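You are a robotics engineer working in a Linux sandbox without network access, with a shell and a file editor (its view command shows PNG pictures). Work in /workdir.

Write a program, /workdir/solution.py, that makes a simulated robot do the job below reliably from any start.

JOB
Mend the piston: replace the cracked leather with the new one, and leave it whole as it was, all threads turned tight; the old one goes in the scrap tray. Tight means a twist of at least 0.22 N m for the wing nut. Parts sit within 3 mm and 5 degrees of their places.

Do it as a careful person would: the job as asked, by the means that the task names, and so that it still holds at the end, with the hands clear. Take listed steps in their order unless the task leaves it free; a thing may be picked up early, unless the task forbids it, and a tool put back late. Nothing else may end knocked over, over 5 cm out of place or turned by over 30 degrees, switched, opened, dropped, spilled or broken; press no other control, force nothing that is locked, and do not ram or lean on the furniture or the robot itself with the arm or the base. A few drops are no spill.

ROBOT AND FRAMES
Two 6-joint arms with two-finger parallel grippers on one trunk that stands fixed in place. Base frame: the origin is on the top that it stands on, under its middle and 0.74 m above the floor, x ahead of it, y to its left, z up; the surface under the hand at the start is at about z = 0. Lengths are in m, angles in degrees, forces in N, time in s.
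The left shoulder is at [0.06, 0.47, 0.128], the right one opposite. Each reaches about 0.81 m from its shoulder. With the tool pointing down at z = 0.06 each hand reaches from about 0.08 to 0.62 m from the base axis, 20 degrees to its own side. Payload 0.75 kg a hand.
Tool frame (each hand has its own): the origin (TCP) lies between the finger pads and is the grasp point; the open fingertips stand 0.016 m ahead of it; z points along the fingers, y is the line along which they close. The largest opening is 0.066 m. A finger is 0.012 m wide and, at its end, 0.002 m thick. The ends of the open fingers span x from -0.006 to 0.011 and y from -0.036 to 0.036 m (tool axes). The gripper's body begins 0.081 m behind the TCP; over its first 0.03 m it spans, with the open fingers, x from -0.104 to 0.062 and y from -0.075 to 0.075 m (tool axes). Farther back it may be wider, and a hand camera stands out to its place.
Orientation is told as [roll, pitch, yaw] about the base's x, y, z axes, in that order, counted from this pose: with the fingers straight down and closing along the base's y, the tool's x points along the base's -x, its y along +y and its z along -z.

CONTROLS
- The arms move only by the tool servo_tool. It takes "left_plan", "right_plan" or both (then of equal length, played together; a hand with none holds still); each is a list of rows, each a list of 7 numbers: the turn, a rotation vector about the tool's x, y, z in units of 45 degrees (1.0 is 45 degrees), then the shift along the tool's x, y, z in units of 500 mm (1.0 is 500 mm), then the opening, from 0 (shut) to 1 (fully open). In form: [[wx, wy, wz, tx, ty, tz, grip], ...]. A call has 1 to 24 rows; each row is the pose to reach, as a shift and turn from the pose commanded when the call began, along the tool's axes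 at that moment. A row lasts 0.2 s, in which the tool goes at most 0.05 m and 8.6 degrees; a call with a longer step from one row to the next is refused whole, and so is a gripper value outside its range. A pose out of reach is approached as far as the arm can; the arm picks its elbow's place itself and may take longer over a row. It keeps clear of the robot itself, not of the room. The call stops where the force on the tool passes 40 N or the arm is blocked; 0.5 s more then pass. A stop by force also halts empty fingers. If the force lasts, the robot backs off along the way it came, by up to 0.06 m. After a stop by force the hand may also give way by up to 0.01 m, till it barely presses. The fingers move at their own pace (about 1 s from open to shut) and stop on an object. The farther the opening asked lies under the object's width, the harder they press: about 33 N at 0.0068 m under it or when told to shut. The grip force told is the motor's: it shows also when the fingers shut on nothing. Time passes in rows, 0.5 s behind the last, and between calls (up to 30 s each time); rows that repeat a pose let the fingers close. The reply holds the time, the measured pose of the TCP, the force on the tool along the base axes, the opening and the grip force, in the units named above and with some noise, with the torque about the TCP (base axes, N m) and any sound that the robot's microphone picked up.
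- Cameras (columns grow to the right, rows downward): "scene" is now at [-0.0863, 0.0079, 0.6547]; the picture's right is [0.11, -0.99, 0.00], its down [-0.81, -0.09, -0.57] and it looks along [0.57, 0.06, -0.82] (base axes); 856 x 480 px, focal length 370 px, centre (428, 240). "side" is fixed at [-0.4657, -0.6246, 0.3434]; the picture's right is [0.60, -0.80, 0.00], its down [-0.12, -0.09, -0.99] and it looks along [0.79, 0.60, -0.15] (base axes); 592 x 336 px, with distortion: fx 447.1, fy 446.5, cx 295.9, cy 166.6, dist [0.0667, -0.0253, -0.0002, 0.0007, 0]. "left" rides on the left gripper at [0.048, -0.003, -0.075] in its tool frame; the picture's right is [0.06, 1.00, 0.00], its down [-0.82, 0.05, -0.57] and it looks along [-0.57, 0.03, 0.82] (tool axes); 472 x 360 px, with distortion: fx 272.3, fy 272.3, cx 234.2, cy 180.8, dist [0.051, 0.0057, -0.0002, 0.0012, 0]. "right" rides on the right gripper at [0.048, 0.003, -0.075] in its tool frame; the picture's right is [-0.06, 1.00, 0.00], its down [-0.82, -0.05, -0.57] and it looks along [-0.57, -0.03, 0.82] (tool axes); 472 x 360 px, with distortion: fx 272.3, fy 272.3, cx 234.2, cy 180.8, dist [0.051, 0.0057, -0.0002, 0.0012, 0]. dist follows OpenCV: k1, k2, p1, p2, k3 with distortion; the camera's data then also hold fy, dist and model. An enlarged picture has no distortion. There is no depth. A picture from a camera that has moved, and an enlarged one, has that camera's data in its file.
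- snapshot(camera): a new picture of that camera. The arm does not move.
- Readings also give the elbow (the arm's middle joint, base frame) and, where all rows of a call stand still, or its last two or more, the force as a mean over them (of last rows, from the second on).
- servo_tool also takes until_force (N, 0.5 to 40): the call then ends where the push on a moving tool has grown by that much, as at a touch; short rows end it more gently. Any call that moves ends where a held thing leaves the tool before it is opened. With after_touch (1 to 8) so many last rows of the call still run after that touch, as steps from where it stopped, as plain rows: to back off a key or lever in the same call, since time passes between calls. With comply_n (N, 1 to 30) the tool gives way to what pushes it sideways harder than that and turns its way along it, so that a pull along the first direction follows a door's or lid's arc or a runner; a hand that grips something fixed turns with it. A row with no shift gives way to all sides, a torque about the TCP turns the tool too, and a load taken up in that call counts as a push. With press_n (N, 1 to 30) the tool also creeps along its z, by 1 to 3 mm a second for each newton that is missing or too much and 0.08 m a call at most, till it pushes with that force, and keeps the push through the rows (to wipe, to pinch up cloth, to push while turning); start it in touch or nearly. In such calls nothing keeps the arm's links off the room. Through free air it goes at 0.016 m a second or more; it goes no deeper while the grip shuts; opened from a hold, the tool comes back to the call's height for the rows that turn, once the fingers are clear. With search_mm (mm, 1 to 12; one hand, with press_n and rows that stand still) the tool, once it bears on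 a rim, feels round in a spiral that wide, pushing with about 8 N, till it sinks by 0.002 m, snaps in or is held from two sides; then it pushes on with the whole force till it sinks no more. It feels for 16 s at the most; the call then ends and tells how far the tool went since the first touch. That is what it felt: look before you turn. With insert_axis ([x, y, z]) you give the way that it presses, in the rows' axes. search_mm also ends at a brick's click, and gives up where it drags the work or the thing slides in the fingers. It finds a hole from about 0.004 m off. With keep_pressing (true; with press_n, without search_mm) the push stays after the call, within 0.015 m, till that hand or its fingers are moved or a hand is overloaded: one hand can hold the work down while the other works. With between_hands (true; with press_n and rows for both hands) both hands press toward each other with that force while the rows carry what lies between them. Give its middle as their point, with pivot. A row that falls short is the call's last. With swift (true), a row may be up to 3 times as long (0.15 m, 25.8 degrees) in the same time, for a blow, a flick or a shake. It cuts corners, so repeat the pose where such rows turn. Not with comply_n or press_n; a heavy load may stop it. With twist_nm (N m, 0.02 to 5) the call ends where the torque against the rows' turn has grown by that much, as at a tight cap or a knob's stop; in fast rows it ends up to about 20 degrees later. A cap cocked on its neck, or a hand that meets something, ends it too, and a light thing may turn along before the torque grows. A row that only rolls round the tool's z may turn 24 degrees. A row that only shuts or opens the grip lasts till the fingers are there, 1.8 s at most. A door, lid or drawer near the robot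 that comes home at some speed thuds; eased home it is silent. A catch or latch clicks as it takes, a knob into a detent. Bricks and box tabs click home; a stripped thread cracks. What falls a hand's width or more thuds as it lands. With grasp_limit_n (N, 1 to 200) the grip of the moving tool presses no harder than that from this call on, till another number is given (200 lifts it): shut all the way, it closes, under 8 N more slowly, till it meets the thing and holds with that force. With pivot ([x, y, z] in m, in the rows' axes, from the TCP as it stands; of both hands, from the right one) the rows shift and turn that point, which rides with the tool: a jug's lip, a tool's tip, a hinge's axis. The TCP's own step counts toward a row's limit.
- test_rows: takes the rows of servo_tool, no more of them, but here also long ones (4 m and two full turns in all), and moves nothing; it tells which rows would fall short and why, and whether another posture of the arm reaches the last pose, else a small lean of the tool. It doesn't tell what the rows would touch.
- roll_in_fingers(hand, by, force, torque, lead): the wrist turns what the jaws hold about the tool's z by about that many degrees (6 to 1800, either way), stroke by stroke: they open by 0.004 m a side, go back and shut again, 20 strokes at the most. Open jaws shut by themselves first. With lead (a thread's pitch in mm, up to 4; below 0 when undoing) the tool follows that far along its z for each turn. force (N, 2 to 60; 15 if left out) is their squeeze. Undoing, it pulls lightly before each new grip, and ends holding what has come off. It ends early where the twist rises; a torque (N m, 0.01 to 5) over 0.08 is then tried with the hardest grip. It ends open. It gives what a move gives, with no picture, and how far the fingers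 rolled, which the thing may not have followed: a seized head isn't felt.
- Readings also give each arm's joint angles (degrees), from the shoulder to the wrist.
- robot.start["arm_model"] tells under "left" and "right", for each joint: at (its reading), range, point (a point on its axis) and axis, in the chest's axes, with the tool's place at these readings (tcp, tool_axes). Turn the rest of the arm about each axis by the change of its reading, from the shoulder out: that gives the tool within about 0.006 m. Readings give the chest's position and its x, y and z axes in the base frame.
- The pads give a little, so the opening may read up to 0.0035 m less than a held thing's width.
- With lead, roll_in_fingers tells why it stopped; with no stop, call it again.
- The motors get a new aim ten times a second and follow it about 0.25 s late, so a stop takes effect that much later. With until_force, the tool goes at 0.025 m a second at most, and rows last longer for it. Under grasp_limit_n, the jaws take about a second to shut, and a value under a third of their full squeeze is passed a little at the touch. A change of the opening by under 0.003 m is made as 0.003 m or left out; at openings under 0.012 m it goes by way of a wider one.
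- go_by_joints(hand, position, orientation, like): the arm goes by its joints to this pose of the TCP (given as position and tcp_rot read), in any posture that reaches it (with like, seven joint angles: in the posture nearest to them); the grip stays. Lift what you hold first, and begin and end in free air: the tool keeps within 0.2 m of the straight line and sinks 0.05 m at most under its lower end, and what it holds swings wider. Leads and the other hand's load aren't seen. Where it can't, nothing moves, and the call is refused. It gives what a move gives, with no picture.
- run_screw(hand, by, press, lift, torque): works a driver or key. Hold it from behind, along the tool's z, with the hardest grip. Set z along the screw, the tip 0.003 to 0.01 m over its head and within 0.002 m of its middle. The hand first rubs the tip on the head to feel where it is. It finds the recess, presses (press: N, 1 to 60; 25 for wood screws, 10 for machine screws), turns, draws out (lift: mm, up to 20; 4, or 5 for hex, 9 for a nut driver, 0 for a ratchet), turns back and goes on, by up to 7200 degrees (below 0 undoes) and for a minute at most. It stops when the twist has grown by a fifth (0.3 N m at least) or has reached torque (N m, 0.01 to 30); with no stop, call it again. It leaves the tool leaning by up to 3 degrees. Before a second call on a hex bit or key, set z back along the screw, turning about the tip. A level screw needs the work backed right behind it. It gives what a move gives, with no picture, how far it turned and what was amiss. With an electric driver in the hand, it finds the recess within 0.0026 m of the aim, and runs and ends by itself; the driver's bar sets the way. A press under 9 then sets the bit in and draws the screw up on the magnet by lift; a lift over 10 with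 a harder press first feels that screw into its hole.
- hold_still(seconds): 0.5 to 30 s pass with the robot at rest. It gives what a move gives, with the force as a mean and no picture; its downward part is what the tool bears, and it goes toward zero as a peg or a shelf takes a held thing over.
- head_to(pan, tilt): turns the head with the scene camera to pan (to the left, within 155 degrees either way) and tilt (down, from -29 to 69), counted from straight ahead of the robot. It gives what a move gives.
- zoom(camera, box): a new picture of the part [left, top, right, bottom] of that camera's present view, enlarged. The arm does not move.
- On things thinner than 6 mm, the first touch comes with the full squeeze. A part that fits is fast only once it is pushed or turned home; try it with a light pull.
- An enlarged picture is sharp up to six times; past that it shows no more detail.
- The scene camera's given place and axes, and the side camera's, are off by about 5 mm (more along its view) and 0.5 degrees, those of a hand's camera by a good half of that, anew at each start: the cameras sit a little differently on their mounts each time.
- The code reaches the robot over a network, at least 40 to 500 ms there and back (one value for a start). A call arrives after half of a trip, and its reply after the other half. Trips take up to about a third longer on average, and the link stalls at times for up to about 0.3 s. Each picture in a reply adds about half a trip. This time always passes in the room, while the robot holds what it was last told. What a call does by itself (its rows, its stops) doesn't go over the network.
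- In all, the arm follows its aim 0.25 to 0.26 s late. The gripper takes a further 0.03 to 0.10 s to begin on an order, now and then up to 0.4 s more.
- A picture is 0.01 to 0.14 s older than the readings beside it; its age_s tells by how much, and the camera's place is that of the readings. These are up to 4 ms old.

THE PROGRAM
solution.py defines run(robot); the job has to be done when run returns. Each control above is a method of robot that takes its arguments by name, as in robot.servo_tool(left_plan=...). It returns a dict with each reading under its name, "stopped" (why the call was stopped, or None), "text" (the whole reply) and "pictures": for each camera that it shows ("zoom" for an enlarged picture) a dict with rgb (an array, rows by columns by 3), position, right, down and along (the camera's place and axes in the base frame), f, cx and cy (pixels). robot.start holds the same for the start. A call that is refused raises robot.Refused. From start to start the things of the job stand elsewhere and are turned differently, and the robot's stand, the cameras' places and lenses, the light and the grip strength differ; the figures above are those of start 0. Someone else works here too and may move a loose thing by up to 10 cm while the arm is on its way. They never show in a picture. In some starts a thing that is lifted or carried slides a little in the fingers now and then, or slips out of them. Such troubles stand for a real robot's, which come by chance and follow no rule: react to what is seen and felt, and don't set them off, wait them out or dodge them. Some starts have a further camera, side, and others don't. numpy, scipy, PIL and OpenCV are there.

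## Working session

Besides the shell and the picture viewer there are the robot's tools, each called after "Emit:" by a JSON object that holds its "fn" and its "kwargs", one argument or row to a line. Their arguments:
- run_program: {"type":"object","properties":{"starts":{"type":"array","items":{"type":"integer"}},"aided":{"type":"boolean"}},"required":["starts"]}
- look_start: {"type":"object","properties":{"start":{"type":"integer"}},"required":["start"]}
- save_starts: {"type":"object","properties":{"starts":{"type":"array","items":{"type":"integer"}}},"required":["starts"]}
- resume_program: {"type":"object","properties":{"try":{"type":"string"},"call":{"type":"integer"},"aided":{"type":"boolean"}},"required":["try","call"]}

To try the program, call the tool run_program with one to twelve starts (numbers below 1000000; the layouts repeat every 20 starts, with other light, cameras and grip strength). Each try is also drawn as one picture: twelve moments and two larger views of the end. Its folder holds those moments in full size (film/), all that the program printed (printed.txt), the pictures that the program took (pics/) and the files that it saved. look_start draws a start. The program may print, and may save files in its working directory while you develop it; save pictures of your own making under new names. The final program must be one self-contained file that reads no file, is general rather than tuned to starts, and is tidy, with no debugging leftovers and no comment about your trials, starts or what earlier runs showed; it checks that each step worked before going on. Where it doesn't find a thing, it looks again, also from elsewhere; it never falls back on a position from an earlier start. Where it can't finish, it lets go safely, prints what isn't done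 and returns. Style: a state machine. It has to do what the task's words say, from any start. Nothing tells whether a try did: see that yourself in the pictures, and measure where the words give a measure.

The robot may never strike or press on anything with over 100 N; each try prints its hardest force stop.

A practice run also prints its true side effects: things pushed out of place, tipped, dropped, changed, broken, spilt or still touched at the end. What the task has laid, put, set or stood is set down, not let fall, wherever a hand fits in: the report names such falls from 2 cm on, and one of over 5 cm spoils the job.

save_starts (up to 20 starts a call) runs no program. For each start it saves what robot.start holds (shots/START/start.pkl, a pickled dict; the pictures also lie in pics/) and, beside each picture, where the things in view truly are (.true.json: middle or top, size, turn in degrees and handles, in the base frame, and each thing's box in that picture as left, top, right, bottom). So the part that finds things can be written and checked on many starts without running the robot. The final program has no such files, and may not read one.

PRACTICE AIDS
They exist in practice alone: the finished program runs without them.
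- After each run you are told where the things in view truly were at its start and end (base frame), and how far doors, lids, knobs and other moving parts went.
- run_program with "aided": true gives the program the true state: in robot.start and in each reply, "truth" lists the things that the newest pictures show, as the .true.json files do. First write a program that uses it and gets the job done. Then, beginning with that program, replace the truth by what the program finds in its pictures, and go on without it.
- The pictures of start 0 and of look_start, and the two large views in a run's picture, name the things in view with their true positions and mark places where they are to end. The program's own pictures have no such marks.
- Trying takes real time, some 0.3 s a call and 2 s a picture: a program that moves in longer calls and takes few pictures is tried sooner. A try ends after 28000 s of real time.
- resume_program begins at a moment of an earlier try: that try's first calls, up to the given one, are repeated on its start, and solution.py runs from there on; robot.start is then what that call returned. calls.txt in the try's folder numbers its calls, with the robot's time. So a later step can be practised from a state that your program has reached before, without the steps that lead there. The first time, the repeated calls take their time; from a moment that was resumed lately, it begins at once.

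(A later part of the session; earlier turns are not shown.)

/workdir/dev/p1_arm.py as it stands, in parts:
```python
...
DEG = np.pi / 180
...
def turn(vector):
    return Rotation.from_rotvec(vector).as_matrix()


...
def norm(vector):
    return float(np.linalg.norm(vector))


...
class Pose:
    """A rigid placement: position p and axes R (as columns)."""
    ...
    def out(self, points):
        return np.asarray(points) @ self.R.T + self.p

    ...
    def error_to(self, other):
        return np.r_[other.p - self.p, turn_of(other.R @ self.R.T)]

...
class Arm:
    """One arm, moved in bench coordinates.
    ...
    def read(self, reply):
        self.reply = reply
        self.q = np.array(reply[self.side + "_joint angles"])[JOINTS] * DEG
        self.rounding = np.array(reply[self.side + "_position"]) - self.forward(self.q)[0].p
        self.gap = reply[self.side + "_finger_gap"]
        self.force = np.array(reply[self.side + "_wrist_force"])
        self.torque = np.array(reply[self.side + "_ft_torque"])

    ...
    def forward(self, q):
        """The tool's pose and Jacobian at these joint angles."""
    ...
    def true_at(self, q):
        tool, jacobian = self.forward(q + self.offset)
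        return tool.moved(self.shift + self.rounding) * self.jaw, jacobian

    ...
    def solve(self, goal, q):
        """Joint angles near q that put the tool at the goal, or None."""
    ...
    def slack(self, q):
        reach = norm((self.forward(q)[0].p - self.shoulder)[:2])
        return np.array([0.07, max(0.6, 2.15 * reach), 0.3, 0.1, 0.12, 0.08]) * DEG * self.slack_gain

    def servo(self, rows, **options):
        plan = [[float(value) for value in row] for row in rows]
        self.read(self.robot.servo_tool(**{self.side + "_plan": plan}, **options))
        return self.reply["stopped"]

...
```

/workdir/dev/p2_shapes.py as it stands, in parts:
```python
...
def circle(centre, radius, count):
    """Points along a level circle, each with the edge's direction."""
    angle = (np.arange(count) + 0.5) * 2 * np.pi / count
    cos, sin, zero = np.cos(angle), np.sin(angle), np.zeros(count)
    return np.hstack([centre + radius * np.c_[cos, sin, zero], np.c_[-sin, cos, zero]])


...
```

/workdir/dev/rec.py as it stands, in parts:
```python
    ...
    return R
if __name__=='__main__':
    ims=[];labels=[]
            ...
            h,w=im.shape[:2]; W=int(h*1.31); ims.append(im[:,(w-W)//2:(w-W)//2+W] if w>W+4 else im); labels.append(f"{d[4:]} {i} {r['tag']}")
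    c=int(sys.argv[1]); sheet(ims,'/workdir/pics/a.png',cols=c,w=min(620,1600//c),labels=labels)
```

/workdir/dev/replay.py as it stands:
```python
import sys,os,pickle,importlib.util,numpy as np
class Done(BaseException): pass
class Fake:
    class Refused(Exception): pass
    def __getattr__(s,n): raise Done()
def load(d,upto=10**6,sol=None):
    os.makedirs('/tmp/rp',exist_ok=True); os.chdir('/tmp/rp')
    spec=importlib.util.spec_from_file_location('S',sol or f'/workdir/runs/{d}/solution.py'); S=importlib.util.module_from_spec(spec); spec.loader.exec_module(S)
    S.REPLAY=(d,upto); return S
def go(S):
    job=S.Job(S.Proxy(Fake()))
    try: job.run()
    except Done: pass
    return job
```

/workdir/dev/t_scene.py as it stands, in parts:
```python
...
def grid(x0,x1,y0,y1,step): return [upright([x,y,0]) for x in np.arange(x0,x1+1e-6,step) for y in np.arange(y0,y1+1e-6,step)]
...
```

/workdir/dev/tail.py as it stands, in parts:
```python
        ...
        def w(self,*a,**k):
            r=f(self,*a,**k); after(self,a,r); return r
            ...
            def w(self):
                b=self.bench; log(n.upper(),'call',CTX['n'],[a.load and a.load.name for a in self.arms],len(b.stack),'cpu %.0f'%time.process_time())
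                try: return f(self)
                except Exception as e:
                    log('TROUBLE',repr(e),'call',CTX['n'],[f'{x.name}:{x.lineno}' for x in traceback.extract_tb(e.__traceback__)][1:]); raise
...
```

```bash
cd /workdir/dev; cat > t_mv2.py <<'E'
from replay import *
S=load(sys.argv[1],int(sys.argv[2])); np.set_printoptions(precision=2,suppress=True,linewidth=200); t0=float(sys.argv[3]); D=S.DEG
f=S.Arm.follow
def follow(self,path,free):
    q0=self.q.copy(); p0=self.play.copy(); sl=self.slack(q0); f(self,path,free)
    e=self.true_at(path[-1])[0].error_to(self.pose)
    if self.reply['time_s']>t0:
        P=np.array(path)
        print('%.0f'%self.reply['time_s'],'q0',q0[1:3]/D,'play',p0[1:3]/D,'slack',sl[1:3]/D,'err',(self.q-path[-1])[1:3]/D,(e[:3]*1e3).round(1)); print('     d2',((P[:,1]-q0[1])/D).round(1),'d3',((P[-1,2]-q0[2])/D).round(1))
S.Arm.follow=follow
go(S)
E
python3 t_mv2.py 015_start5 153 240 | tr -s ' '; python3 t_mv2.py 015_start5 354 580 | tr -s ' '
```

```text
242 q0 [41.2 44.4] play [0. 0.] slack [1.16 0.25] err [-0.13 -0.29] [-0.2 -0.4 2.7]
 d2 [-0.2 -0.2 -0.2 -0.1 -0. 0.1 0.2 0.2] d3 8.5
243 q0 [41.3 52.6] play [0. 0.] slack [1.16 0.25] err [-0.21 0.05] [-0.5 -0.1 1.7]
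 d2 [0.2] d3 0.2
244 q0 [41.3 52.8] play [0. 0.] slack [1.16 0.25] err [-0.2 -0.12] [0.3 0.2 2.5]
 d2 [0.2] d3 0.0
245 q0 [41.3 52.7] play [0. 0.12] slack [1.16 0.25] err [ 0.01 -0.35] [ 0.5 -0.9 1.7]
 d2 [0.3] d3 -0.0
247 q0 [41.6 52.3] play [0. 0.] slack [1.16 0.21] err [-0.35 0.27] [ 1. -0.7 1.9]
 d2 [-0.1 -0.1] d3 0.6
248 q0 [41.1 53.2] play [0. 0.] slack [1.11 0.18] err [-0.16 -0.29] [0. 0.6 3. ]
 d2 [0.4] d3 -0.3
249 q0 [41.3 52.6] play [0. 0.] slack [1.13 0.18] err [-0.05 0.03] [-0.6 -1.2 0.3]
 d2 [0.2] d3 -0.0
254 q0 [41.4 52.6] play [0.1 0. ] slack [1.13 0.18] err [1.03 0.82] [ -0.4 0.6 -13.9]
 d2 [-0.1 -0.1 -0. 0.1 0.3 0.6 0.9 1.1 1.4 1.6 1.8 2. 2.1] d3 -16.8
257 q0 [44.5 36.7] play [ 0. -0.1] slack [1.13 0.18] err [ 1.45 -0.03] [ -0.2 0.8 -13.5]
 d2 [-0.1 -0.6 -1. -1.3 -1.5] d3 3.2
260 q0 [44.5 40.1] play [ 0. -0.2] slack [1.13 0.18] err [1.63 0.26] [ -0.7 -0.3 -16.7]
 d2 [-0.2 -0.3 -0.3 -0.3 -0.3 -0.3 -0.3 -0.2] d3 -5.9
264 q0 [45.9 34.9] play [ 0. -0.4] slack [1.13 0.18] err [1.53 0.56] [ 0.5 1.4 -17.3]
 d2 [-0.6 -1.4 -2. -2.4 -2.7 -2.9] d3 5.9
Trouble: the spreader sticks on the rod
581 q0 [31.1 78. ] play [0. 0.] slack [1.12 0.24] err [ 0.36 -0.93] [ 0.4 -0.7 1.4]
 d2 [-1.5 -1.6 -1.6 -1.5 -1.3 -1. -0.5 0.1 0.8 1.6 2.4 3.3 4.2 5.2 6.2 7.4 8.6 9. 9.9 10.3 10.8 11.1 11.3 11.3] d3 -39.9
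584 q0 [42.8 37.2] play [0. 0.] slack [1.25 0.24] err [0.22 0.31] [ 1.6 -0.6 -3.7]
 d2 [-0.4 -0.9 -1. -1.2 -1.4 -1.5] d3 3.7
586 q0 [41.5 41.2] play [0. 0.] slack [1.28 0.2 ] err [-0.14 -0.22] [-0.3 0.7 2.5]
 d2 [-0.3 -0.4 -0.6 -0.7] d3 3.0
587 q0 [40.7 44. ] play [0. 0.] slack [1.27 0.2 ] err [-0.21 0.11] [-0.8 0.1 1.4]
 d2 [0.2] d3 -0.0
588 q0 [40.7 44.1] play [ 0. -0.11] slack [1.27 0.2 ] err [-0.01 0.1 ] [-0. -0.3 -0.5]
 d2 [0.2] d3 -0.1
589 q0 [40.9 44.1] play [ 0. -0.] slack [1.28 0.2 ] err [-0.08 0.45] [-0.9 -0.3 -1.6]
 d2 [-0.1] d3 0.1
591 q0 [40.7 44.7] play [0. 0.] slack [1.26 0.2 ] err [ 0.46 -0.6 ] [ 0.3 0.2 -1.2]
 d2 [0. 0.1] d3 -0.5
592 q0 [41.3 43.6] play [0. 0.] slack [1.19 0.18] err [-0.11 0.65] [ 0.6 -0.6 -2.4]
 d2 [-0.2 -0.5] d3 0.6
594 q0 [40.7 44.9] play [0. 0.] slack [1.18 0.18] err [-0.2 -0.68] [-0.3 0.8 5.3]
 d2 [0.1 0.2] d3 -0.8
Trouble: the left hand does not get to its place
```

```bash
cd /workdir/dev; cat > chain.py <<'E'
import pickle,sys,numpy as np
from p1_arm import *
class R0: pass
def chain(d,side='left'):
    C=pickle.load(open(f'/workdir/runs/{d}/calls.pkl','rb')); r=R0(); r.start=C[0][2]; A=Arm(r,side)
    cmd=A.forward(A.q)[0]; qc=A.q.copy(); out=[]; A.rounding*=0
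    for i,(n,k,rep) in enumerate(C):
        if n!='servo_tool' or side+'_plan' not in k: continue
        q0=A.q.copy(); A.read(rep); A.rounding*=0; rows=k[side+'_plan']; path=[]
        for row in rows:
            g=cmd*Pose(np.array(row[3:6])*.5,turn(np.array(row[:3])*45*DEG)); s=A.solve(g,qc)
            qc=s if s is not None else qc; path.append(qc)
        cmd=g
        if rep['stopped']: cmd=A.forward(A.q)[0]; qc=A.q.copy()
        J=A.forward(A.q)[1]
        out.append(dict(i=i,t=rep['time_s'],q=A.q.copy(),q0=q0,qc=qc.copy(),path=np.array(path),tau=J.T@np.r_[A.force,A.torque],stop=bool(rep['stopped']),gap=A.gap,p=A.forward(A.q)[0].p,text=rep['text']))
    return out
if __name__=='__main__':
    import matplotlib; matplotlib.use('Agg'); import matplotlib.pyplot as plt
    fig,ax=plt.subplots(3,3,figsize=(15,9))
    for c,d in enumerate(sys.argv[1:]):
        O=chain(d); t=[o['t'] for o in O]; E=np.array([o['qc']-o['q'] for o in O])/DEG; T=np.array([o['tau'] for o in O])
        ax[0,c].plot(t,E[:,1],'.-',lw=.3); ax[0,c].plot(t,E[:,2],'.-',lw=.3); ax[0,c].grid(); ax[0,c].set_title(d)
        for j in (1,2): ax[j,c].scatter(E[:,j],T[:,j],c=t,s=8); ax[j,c].grid()
    plt.tight_layout(); plt.savefig('/workdir/pics/a.png',dpi=90)
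E
python3 chain.py 015_start5 015_start8 014_start2
```

```text
Traceback (most recent call last):
  File "/workdir/dev/chain.py", line 19, in <module>
    import matplotlib; matplotlib.use('Agg'); import matplotlib.pyplot as plt
    ^^^^^^^^^^^^^^^^^
ModuleNotFoundError: No module named 'matplotlib'
```

View /workdir/pics/a.png

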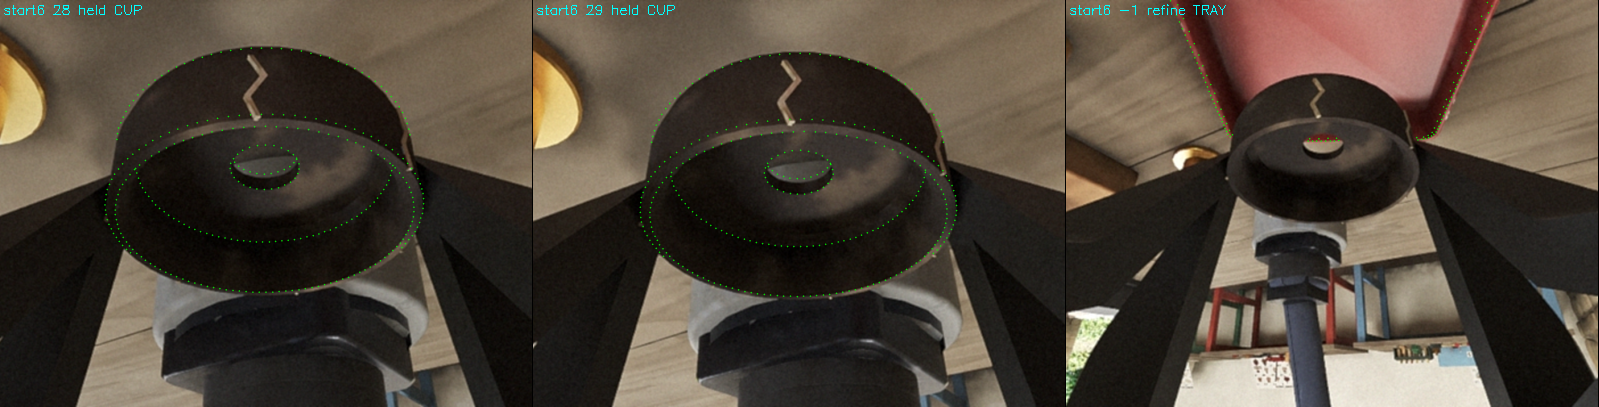

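```bash
cd /workdir/dev; cat > plot.py <<'E'
import numpy as np,cv2
def plot(series,w=520,h=300,title='',xl=None,yl=None):
    im=np.full((h,w,3),255,np.uint8); X=np.concatenate([s[0] for s in series]); Y=np.concatenate([s[1] for s in series])
    xl=xl or (X.min(),X.max()); yl=yl or tuple(np.percentile(Y,[.5,99.5]))
    fx=lambda x:int(30+(x-xl[0])/(xl[1]-xl[0])*(w-40)); fy=lambda y:int(h-18-(y-yl[0])/(yl[1]-yl[0])*(h-34))
    for lim,ax in((xl,0),(yl,1)):
        st=10**np.floor(np.log10((lim[1]-lim[0])/3)); st*=2 if (lim[1]-lim[0])/st>12 else 1
        for v in np.arange(np.ceil(lim[0]/st),lim[1]/st+1e-9)*st:
            if ax: cv2.line(im,(30,fy(v)),(w,fy(v)),(215,)*3 if abs(v)>1e-9 else (90,)*3); cv2.putText(im,'%g'%round(v,4),(0,fy(v)+3),0,.33,(0,0,0))
            else: cv2.line(im,(fx(v),0),(fx(v),h-18),(215,)*3 if abs(v)>1e-9 else (90,)*3); cv2.putText(im,'%g'%round(v,4),(fx(v)-8,h-5),0,.33,(0,0,0))
    for (x,y),c in zip(series,[(220,0,0),(0,0,220),(0,150,0),(200,120,0)]*3):
        for a,b in zip(x,y): cv2.circle(im,(fx(a),fy(b)),2,c,-1)
    cv2.putText(im,title,(34,11),0,.42,(0,0,0)); return im
def save(rows): cv2.imwrite('/workdir/pics/a.png',np.vstack([np.hstack(r) for r in rows])[...,::-1])
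E
python3 - <<'E'
from chain import *; from plot import *
cols=[]
for d in ['015_start5','015_start8','014_start2']:
    O=chain(d); t=np.array([o['t'] for o in O]); E=np.array([o['qc']-o['q'] for o in O])/DEG; T=np.array([o['tau'] for o in O])
    cols.append([plot([(t,E[:,1]),(t,E[:,2])],title=d+' cmd-q  j2 red j3 blue'),plot([(E[:,1],T[:,1])],title='tau2 vs e2'),plot([(E[:,2],T[:,2])],title='tau3 vs e3')])
save(list(zip(*cols)))
E
```

```text
(no output)
```

View /workdir/pics/a.png

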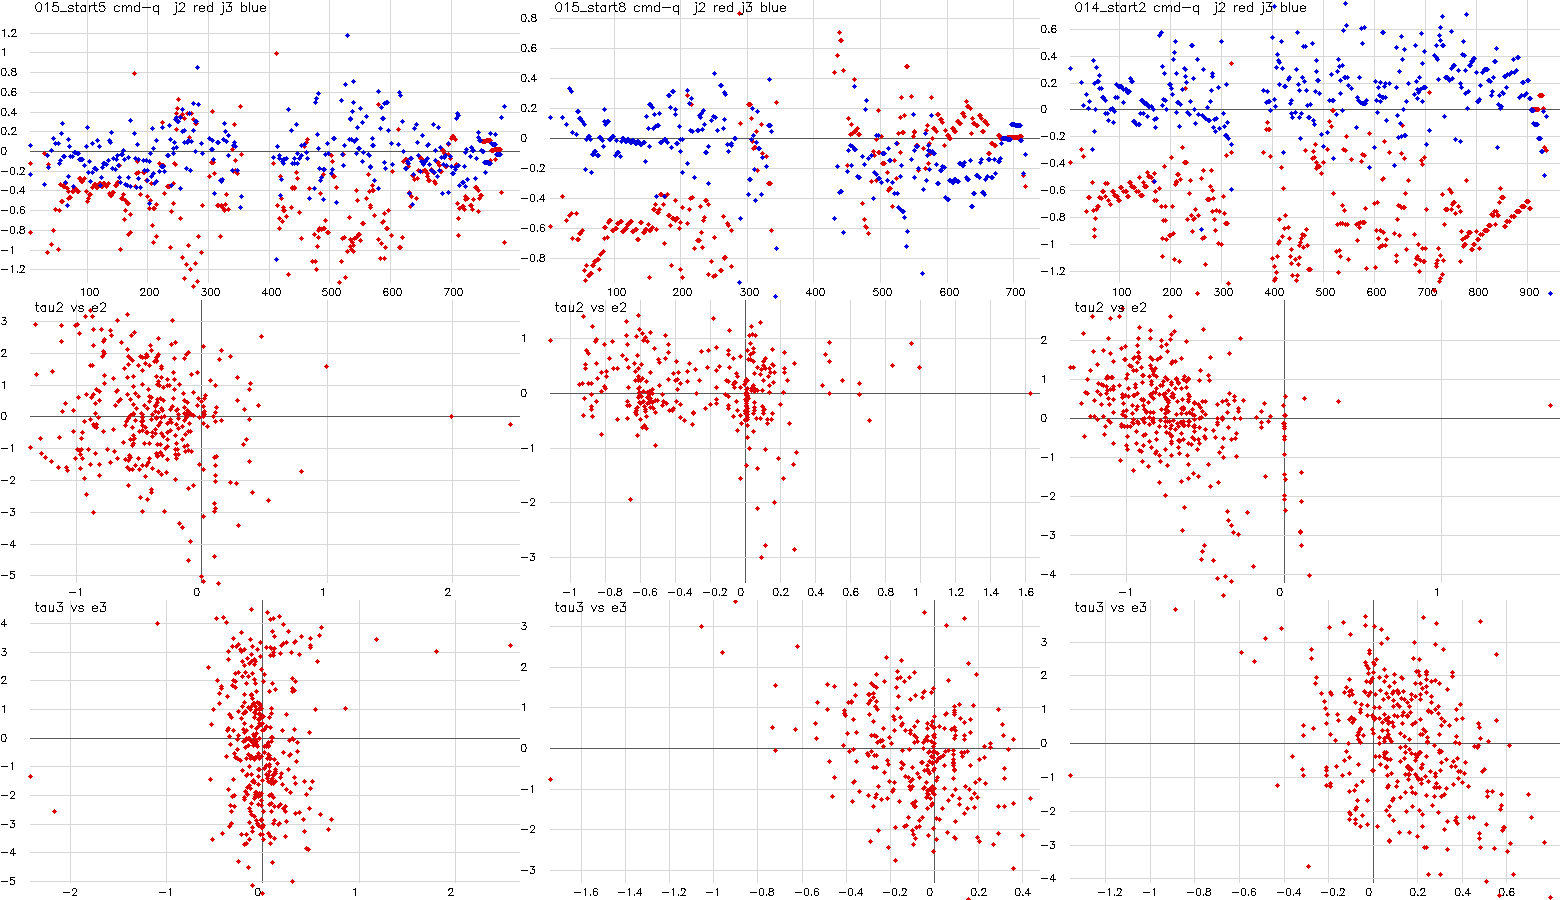

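```bash
cd /workdir/dev; python3 - <<'E'
from chain import *
np.set_printoptions(precision=1,suppress=True,linewidth=200)
O=chain('015_start5')
for o in O:
    if 244<o['t']<270:
        P=(o['path']-o['q0'])/DEG
        print(o['i'],'%.1f'%o['t'],'q0',o['q0'][1:3]/DEG,'moved',((o['q']-o['q0'])[1:3]/DEG).round(2).tolist(),'tau',o['tau'][1:3],'c2',P[:,1],'c3',P[[0,len(P)//2,-2 if len(P)>1 else -1,-1],2])
E
```

```text
138 244.1 q0 [41.3 52.8] moved [0.0, -0.1] tau [2.  3.7] c2 [ 1.1  1.1 -0.1] c3 [-0. -0. -0. -0.]
139 245.3 q0 [41.3 52.7] moved [0.3, -0.4] tau [-0.5  0.3] c2 [1.3 1.3 0.2] c3 [-0.4 -0.4 -0.4 -0.1]
140 246.7 q0 [41.6 52.3] moved [-0.5, 0.9] tau [-2.1 -1.4] c2 [-1.4 -1.4 -1.4 -0.3] c3 [0.8 1.2 1.2 0.9]
141 247.9 q0 [41.1 53.2] moved [0.2, -0.6] tau [0.9 3.4] c2 [1.7 1.7 0.6] c3 [-0.4 -0.4 -0.4 -0.3]
142 249.1 q0 [41.3 52.6] moved [0.2, 0.0] tau [-6.2 -5. ] c2 [1.8 1.8 0.6] c3 [0.1 0.1 0.1 0.3]
143 250.1 q0 [41.5 52.6] moved [-0.1, 0.0] tau [-2.6 -0. ] c2 [0.4] c3 [0.3 0.3 0.3 0.3]
144 253.7 q0 [41.4 52.6] moved [3.1, -16.0] tau [0.8 0.3] c2 [-0.8 -0.8  1.5  1.6  1.8  2.1  2.4  2.6  2.9  3.1  3.3  3.5  3.6  3.6  2.4] c3 [ -1.2 -12.3 -16.5 -16.4]
145 254.5 q0 [44.5 36.6] moved [0.0, 0.1] tau [-0.7 -0.8] c2 [0.4] c3 [0.4 0.4 0.4 0.4]
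147 256.9 q0 [44.5 36.7] moved [0.0, 3.2] tau [-1.7 -3.3] c2 [-0.9 -1.4 -1.8 -2.  -2.2 -2.2 -1.1] c3 [0.8 3.4 3.8 3.6]
148 257.7 q0 [44.5 39.9] moved [0.0, 0.2] tau [-0.1  0.3] c2 [0.4] c3 [0.4 0.4 0.4 0.4]
149 260.3 q0 [44.5 40.1] moved [1.4, -5.6] tau [-0.7 -2.4] c2 [-0.9 -1.  -1.1 -1.1 -1.1 -1.1  1.2  1.2  1.2  0.1] c3 [-0.7 -4.6 -5.5 -5.4]
150 261.1 q0 [45.9 34.5] moved [0.0, 0.4] tau [0.2 1. ] c2 [0.3] c3 [0.5 0.5 0.5 0.5]
152 263.7 q0 [45.9 34.9] moved [-1.4, 6.5] tau [-1.6 -3.7] c2 [-1.3 -2.2 -2.8 -3.2 -3.5 -3.7 -3.7 -2.5] c3 [1.8 6.1 6.5 6.3]
153 264.5 q0 [44.5 41.4] moved [0.0, 0.3] tau [1.1 1.9] c2 [0.4] c3 [0.4 0.4 0.4 0.4]
154 267.3 q0 [44.5 41.7] moved [1.1, -7.1] tau [-1.3 -3. ] c2 [-0.9 -1.1 -1.1 -1.2 -1.1  1.1  1.2  1.2  1.3  1.3  0.1] c3 [-0.8 -5.6 -7.1 -7. ]
155 268.2 q0 [45.6 34.6] moved [0.2, 0.1] tau [1.8 2.9] c2 [0.3] c3 [0.5 0.5 0.5 0.5]
```

```bash
cd /workdir/dev; python3 - <<'E'
from chain import *; from plot import *
cols=[]
for d in ['015_start5','015_start9','015_start7']:
    O=[o for o in chain(d) if len(o['path'])>=3 and abs(o['path'][-1]-o['path'][-2])[1]>.4*DEG]
    c=[]
    for j in (1,2):
        h=np.array([np.sign(o['path'][-2]-o['path'][-1])[j] for o in O]); mv=np.array([(o['q']-o['q0'])[j] for o in O])/DEG
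        e=np.array([(o['path'][-2]-o['q'])[j] for o in O])/DEG; t=np.array([o['t'] for o in O]); r=np.array([norm(o['p'][:2]-[.06,.47]) for o in O])
        ok=(mv*h>.15); big=np.abs(mv)>1.5
        c.append(plot([(t[ok&m],e[ok&m]) for m in((h>0)&big,(h<0)&big,(h>0)&~big,(h<0)&~big)],title=f'{d} j{j+1} led-q vs t (big + red,- blue; small green, orange)',yl=(-3,2) if j==1 else (-1.2,1.2)))
        if j==1: c.append(plot([(r[ok&m],e[ok&m]) for m in((h>0)&big,(h<0)&big,(h>0)&~big,(h<0)&~big)],title='vs reach',yl=(-3,2)))
    cols.append(c)
save(list(zip(*cols)))
E
```

```text
(no output)
```

View /workdir/pics/a.png

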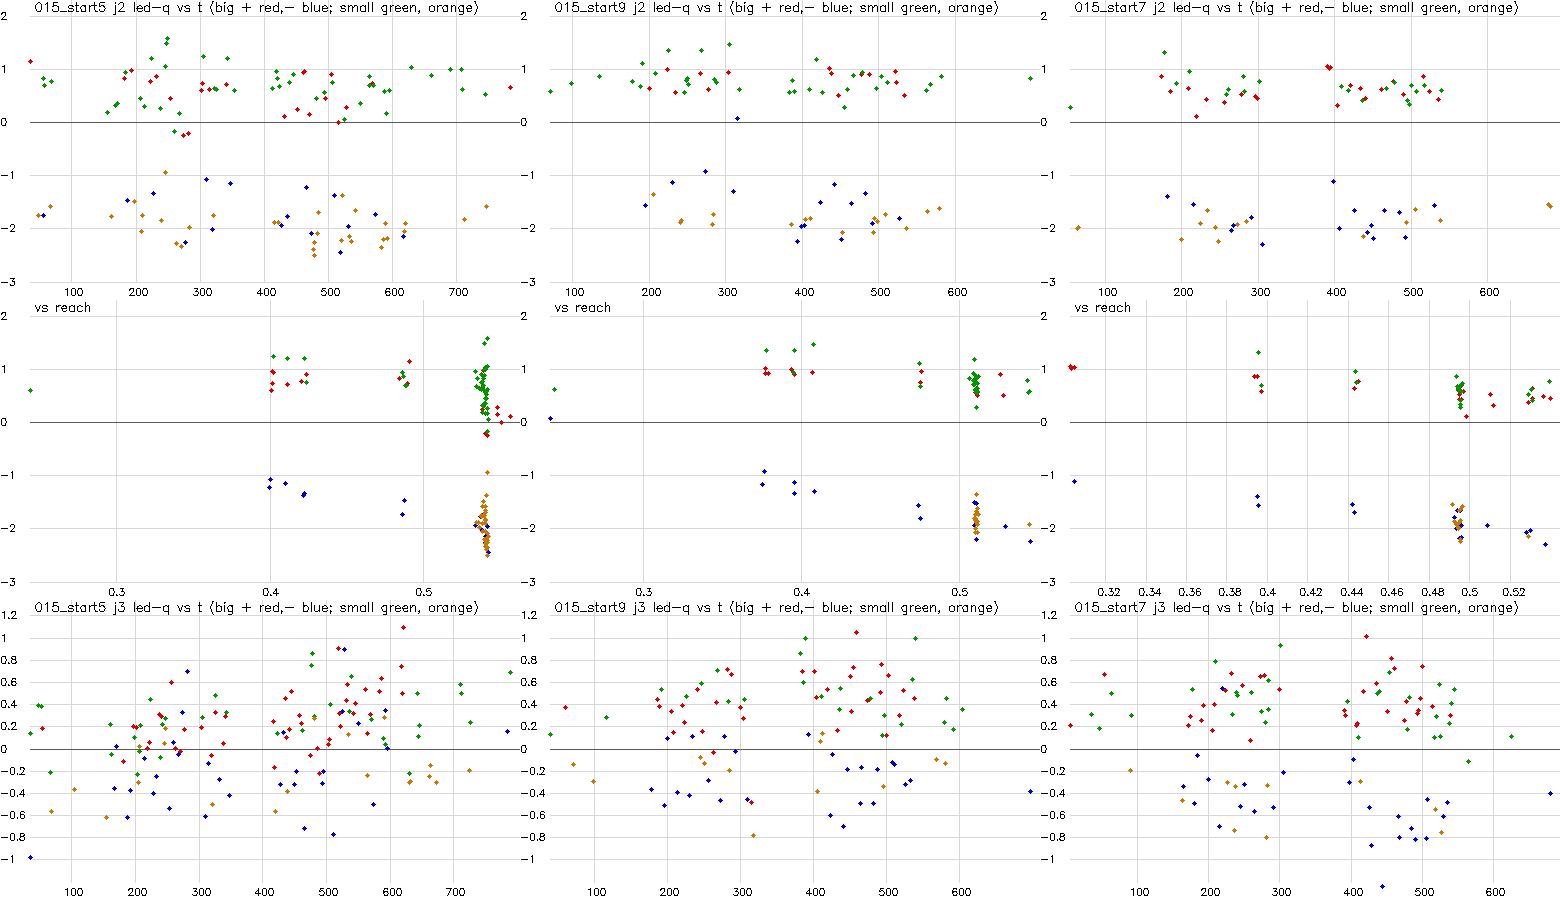

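```bash
cd /workdir/dev; cat > t_reg.py <<'E'
from chain import *
np.set_printoptions(precision=2,suppress=True,linewidth=200)
for d in sys.argv[1:]:
    O=chain(d); seg=np.cumsum([o['stop'] for o in O])
    O=[o for o,s in zip(O,seg) if s==0 and len(o['path'])>=3 and abs(o['path'][-1]-o['path'][-2])[1]>.4*DEG]
    if len(O)<40: continue
    H=np.array([np.sign(o['path'][-2]-o['path'][-1]) for o in O]); MV=np.array([(o['q']-o['q0']) for o in O])/DEG
    E=np.array([(o['path'][-2]-o['q']) for o in O])/DEG; r=np.array([norm(o['p'][:2]-[.06,.47]) for o in O]); z=np.array([o['p'][2] for o in O]); q3=np.array([o['q'][2] for o in O])
    held=np.array([.01<o['gap']<.06 for o in O])
    out=d
    for j in (1,2):
        ok=MV[:,j]*H[:,j]>.15; k=3-j
        X=np.c_[np.ones(len(O)),H[:,j],H[:,k],(r-.48)*10,(z-.1)*10,H[:,j]*(np.abs(MV[:,j])>1.5),H[:,j]*(r-.48)*10][ok]; y=E[ok,j]; w=np.ones(len(y))
        for _ in range(5):
            b=np.linalg.lstsq(X*w[:,None],y*w,rcond=None)[0]; res=y-X@b; w=1/np.sqrt(1+(res/.3)**2)
        out+=f' | j{j+1} n={ok.sum()} {b} mad {1.48*np.median(np.abs(res)):.2f}'
    print(out)
E
echo "const hself hother reach z big h*reach"; python3 t_reg.py 015_start5 015_start7 015_start9 015_start11 015_start6 015_start12 014_start2 014_start1
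```

```text
const hself hother reach z big h*reach
015_start5 | j2 n=105 [-0.53  1.18  0.01 -0.29 -0.26 -0.08  0.16] mad 0.24 | j3 n=119 [-0.06  0.3   0.05  0.16  0.09 -0.01 -0.12] mad 0.28
015_start7 | j2 n=71 [-0.62  1.26  0.   -0.33 -0.06 -0.06  0.09] mad 0.12 | j3 n=98 [-0.03  0.42  0.01  0.1  -0.04  0.06 -0.  ] mad 0.24
015_start9 | j2 n=78 [-0.44  1.21  0.02 -0.39 -0.06 -0.    0.24] mad 0.17 | j3 n=94 [ 0.11  0.33  0.05  0.25 -0.1   0.02  0.  ] mad 0.18
015_start11 | j2 n=73 [-0.75  1.16  0.05 -0.34 -0.13 -0.01  0.17] mad 0.17 | j3 n=88 [ 0.17  0.32  0.04  0.14  0.03 -0.02 -0.06] mad 0.15
015_start6 | j2 n=35 [-1.37  1.11 -0.01 -0.47 -0.14  0.02  0.17] mad 0.14 | j3 n=37 [-0.13  0.47  0.01 -0.07 -0.11 -0.12 -0.01] mad 0.11
015_start12 | j2 n=37 [-1.1   1.13  0.08 -0.5  -0.04 -0.13  0.11] mad 0.17 | j3 n=40 [ 0.04  0.54 -0.07  0.09 -0.08  0.08  0.08] mad 0.11
014_start2 | j2 n=128 [-0.97  1.21 -0.01 -0.35 -0.06  0.04  0.21] mad 0.18 | j3 n=137 [0.17 0.43 0.01 0.07 0.05 0.09 0.02] mad 0.20
014_start1 | j2 n=80 [-0.63  1.14  0.02 -0.42  0.01  0.02  0.12] mad 0.19 | j3 n=96 [ 0.21  0.4   0.03  0.26 -0.14 -0.05 -0.06] mad 0.18
```

```bash
cd /workdir/dev; python3 - <<'E'
from chain import *; from plot import *
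P={1:[],2:[]}
for d in '015_start5 015_start7 015_start9 015_start11 014_start2 014_start1'.split():
    O=chain(d); seg=np.cumsum([o['stop'] for o in O])
    O=[o for o,s in zip(O,seg) if s==0 and len(o['path'])>=3 and abs(o['path'][-1]-o['path'][-2])[1]>.4*DEG or s==0 and len(o['path'])==3]
    H=np.array([np.sign(o['path'][-2]-o['path'][-1]) for o in O]); MV=np.array([(o['q']-o['q0']) for o in O])/DEG
    E=np.array([(o['path'][-2]-o['q']) for o in O])/DEG; r=np.array([norm(o['p'][:2]-[.06,.47]) for o in O]); z=np.array([o['p'][2] for o in O]); n=np.array([len(o['path']) for o in O])
    gap=np.array([o['gap'] for o in O])
    for j in (1,2):
        ok=MV[:,j]*H[:,j]>.15
        X=np.c_[np.ones(len(O)),(r-.48)*10,(z-.1)*10,H[:,j]]; y=E[:,j]; w=ok*1.
        for _ in range(5):
            b=np.linalg.lstsq(X*w[:,None],y*w,rcond=None)[0]; res=y-X@b; w=ok/np.sqrt(1+(res/.3)**2)
        u=E[:,j]+MV[:,j]-X[:,:3]@b[:3]; m=(n<=4)&(r>.46)
        P[j].append((u[m],MV[m,j]))
rows=[[plot(P[1],w=760,h=420,xl=(-2.5,2.5),yl=(-1.2,1.2),title='j2 moved vs led-q0-centre'),plot(P[2],w=760,h=420,xl=(-1.6,1.6),yl=(-1.5,1.5),title='j3')]]
save(rows)
E
```

```text
(no output)
```

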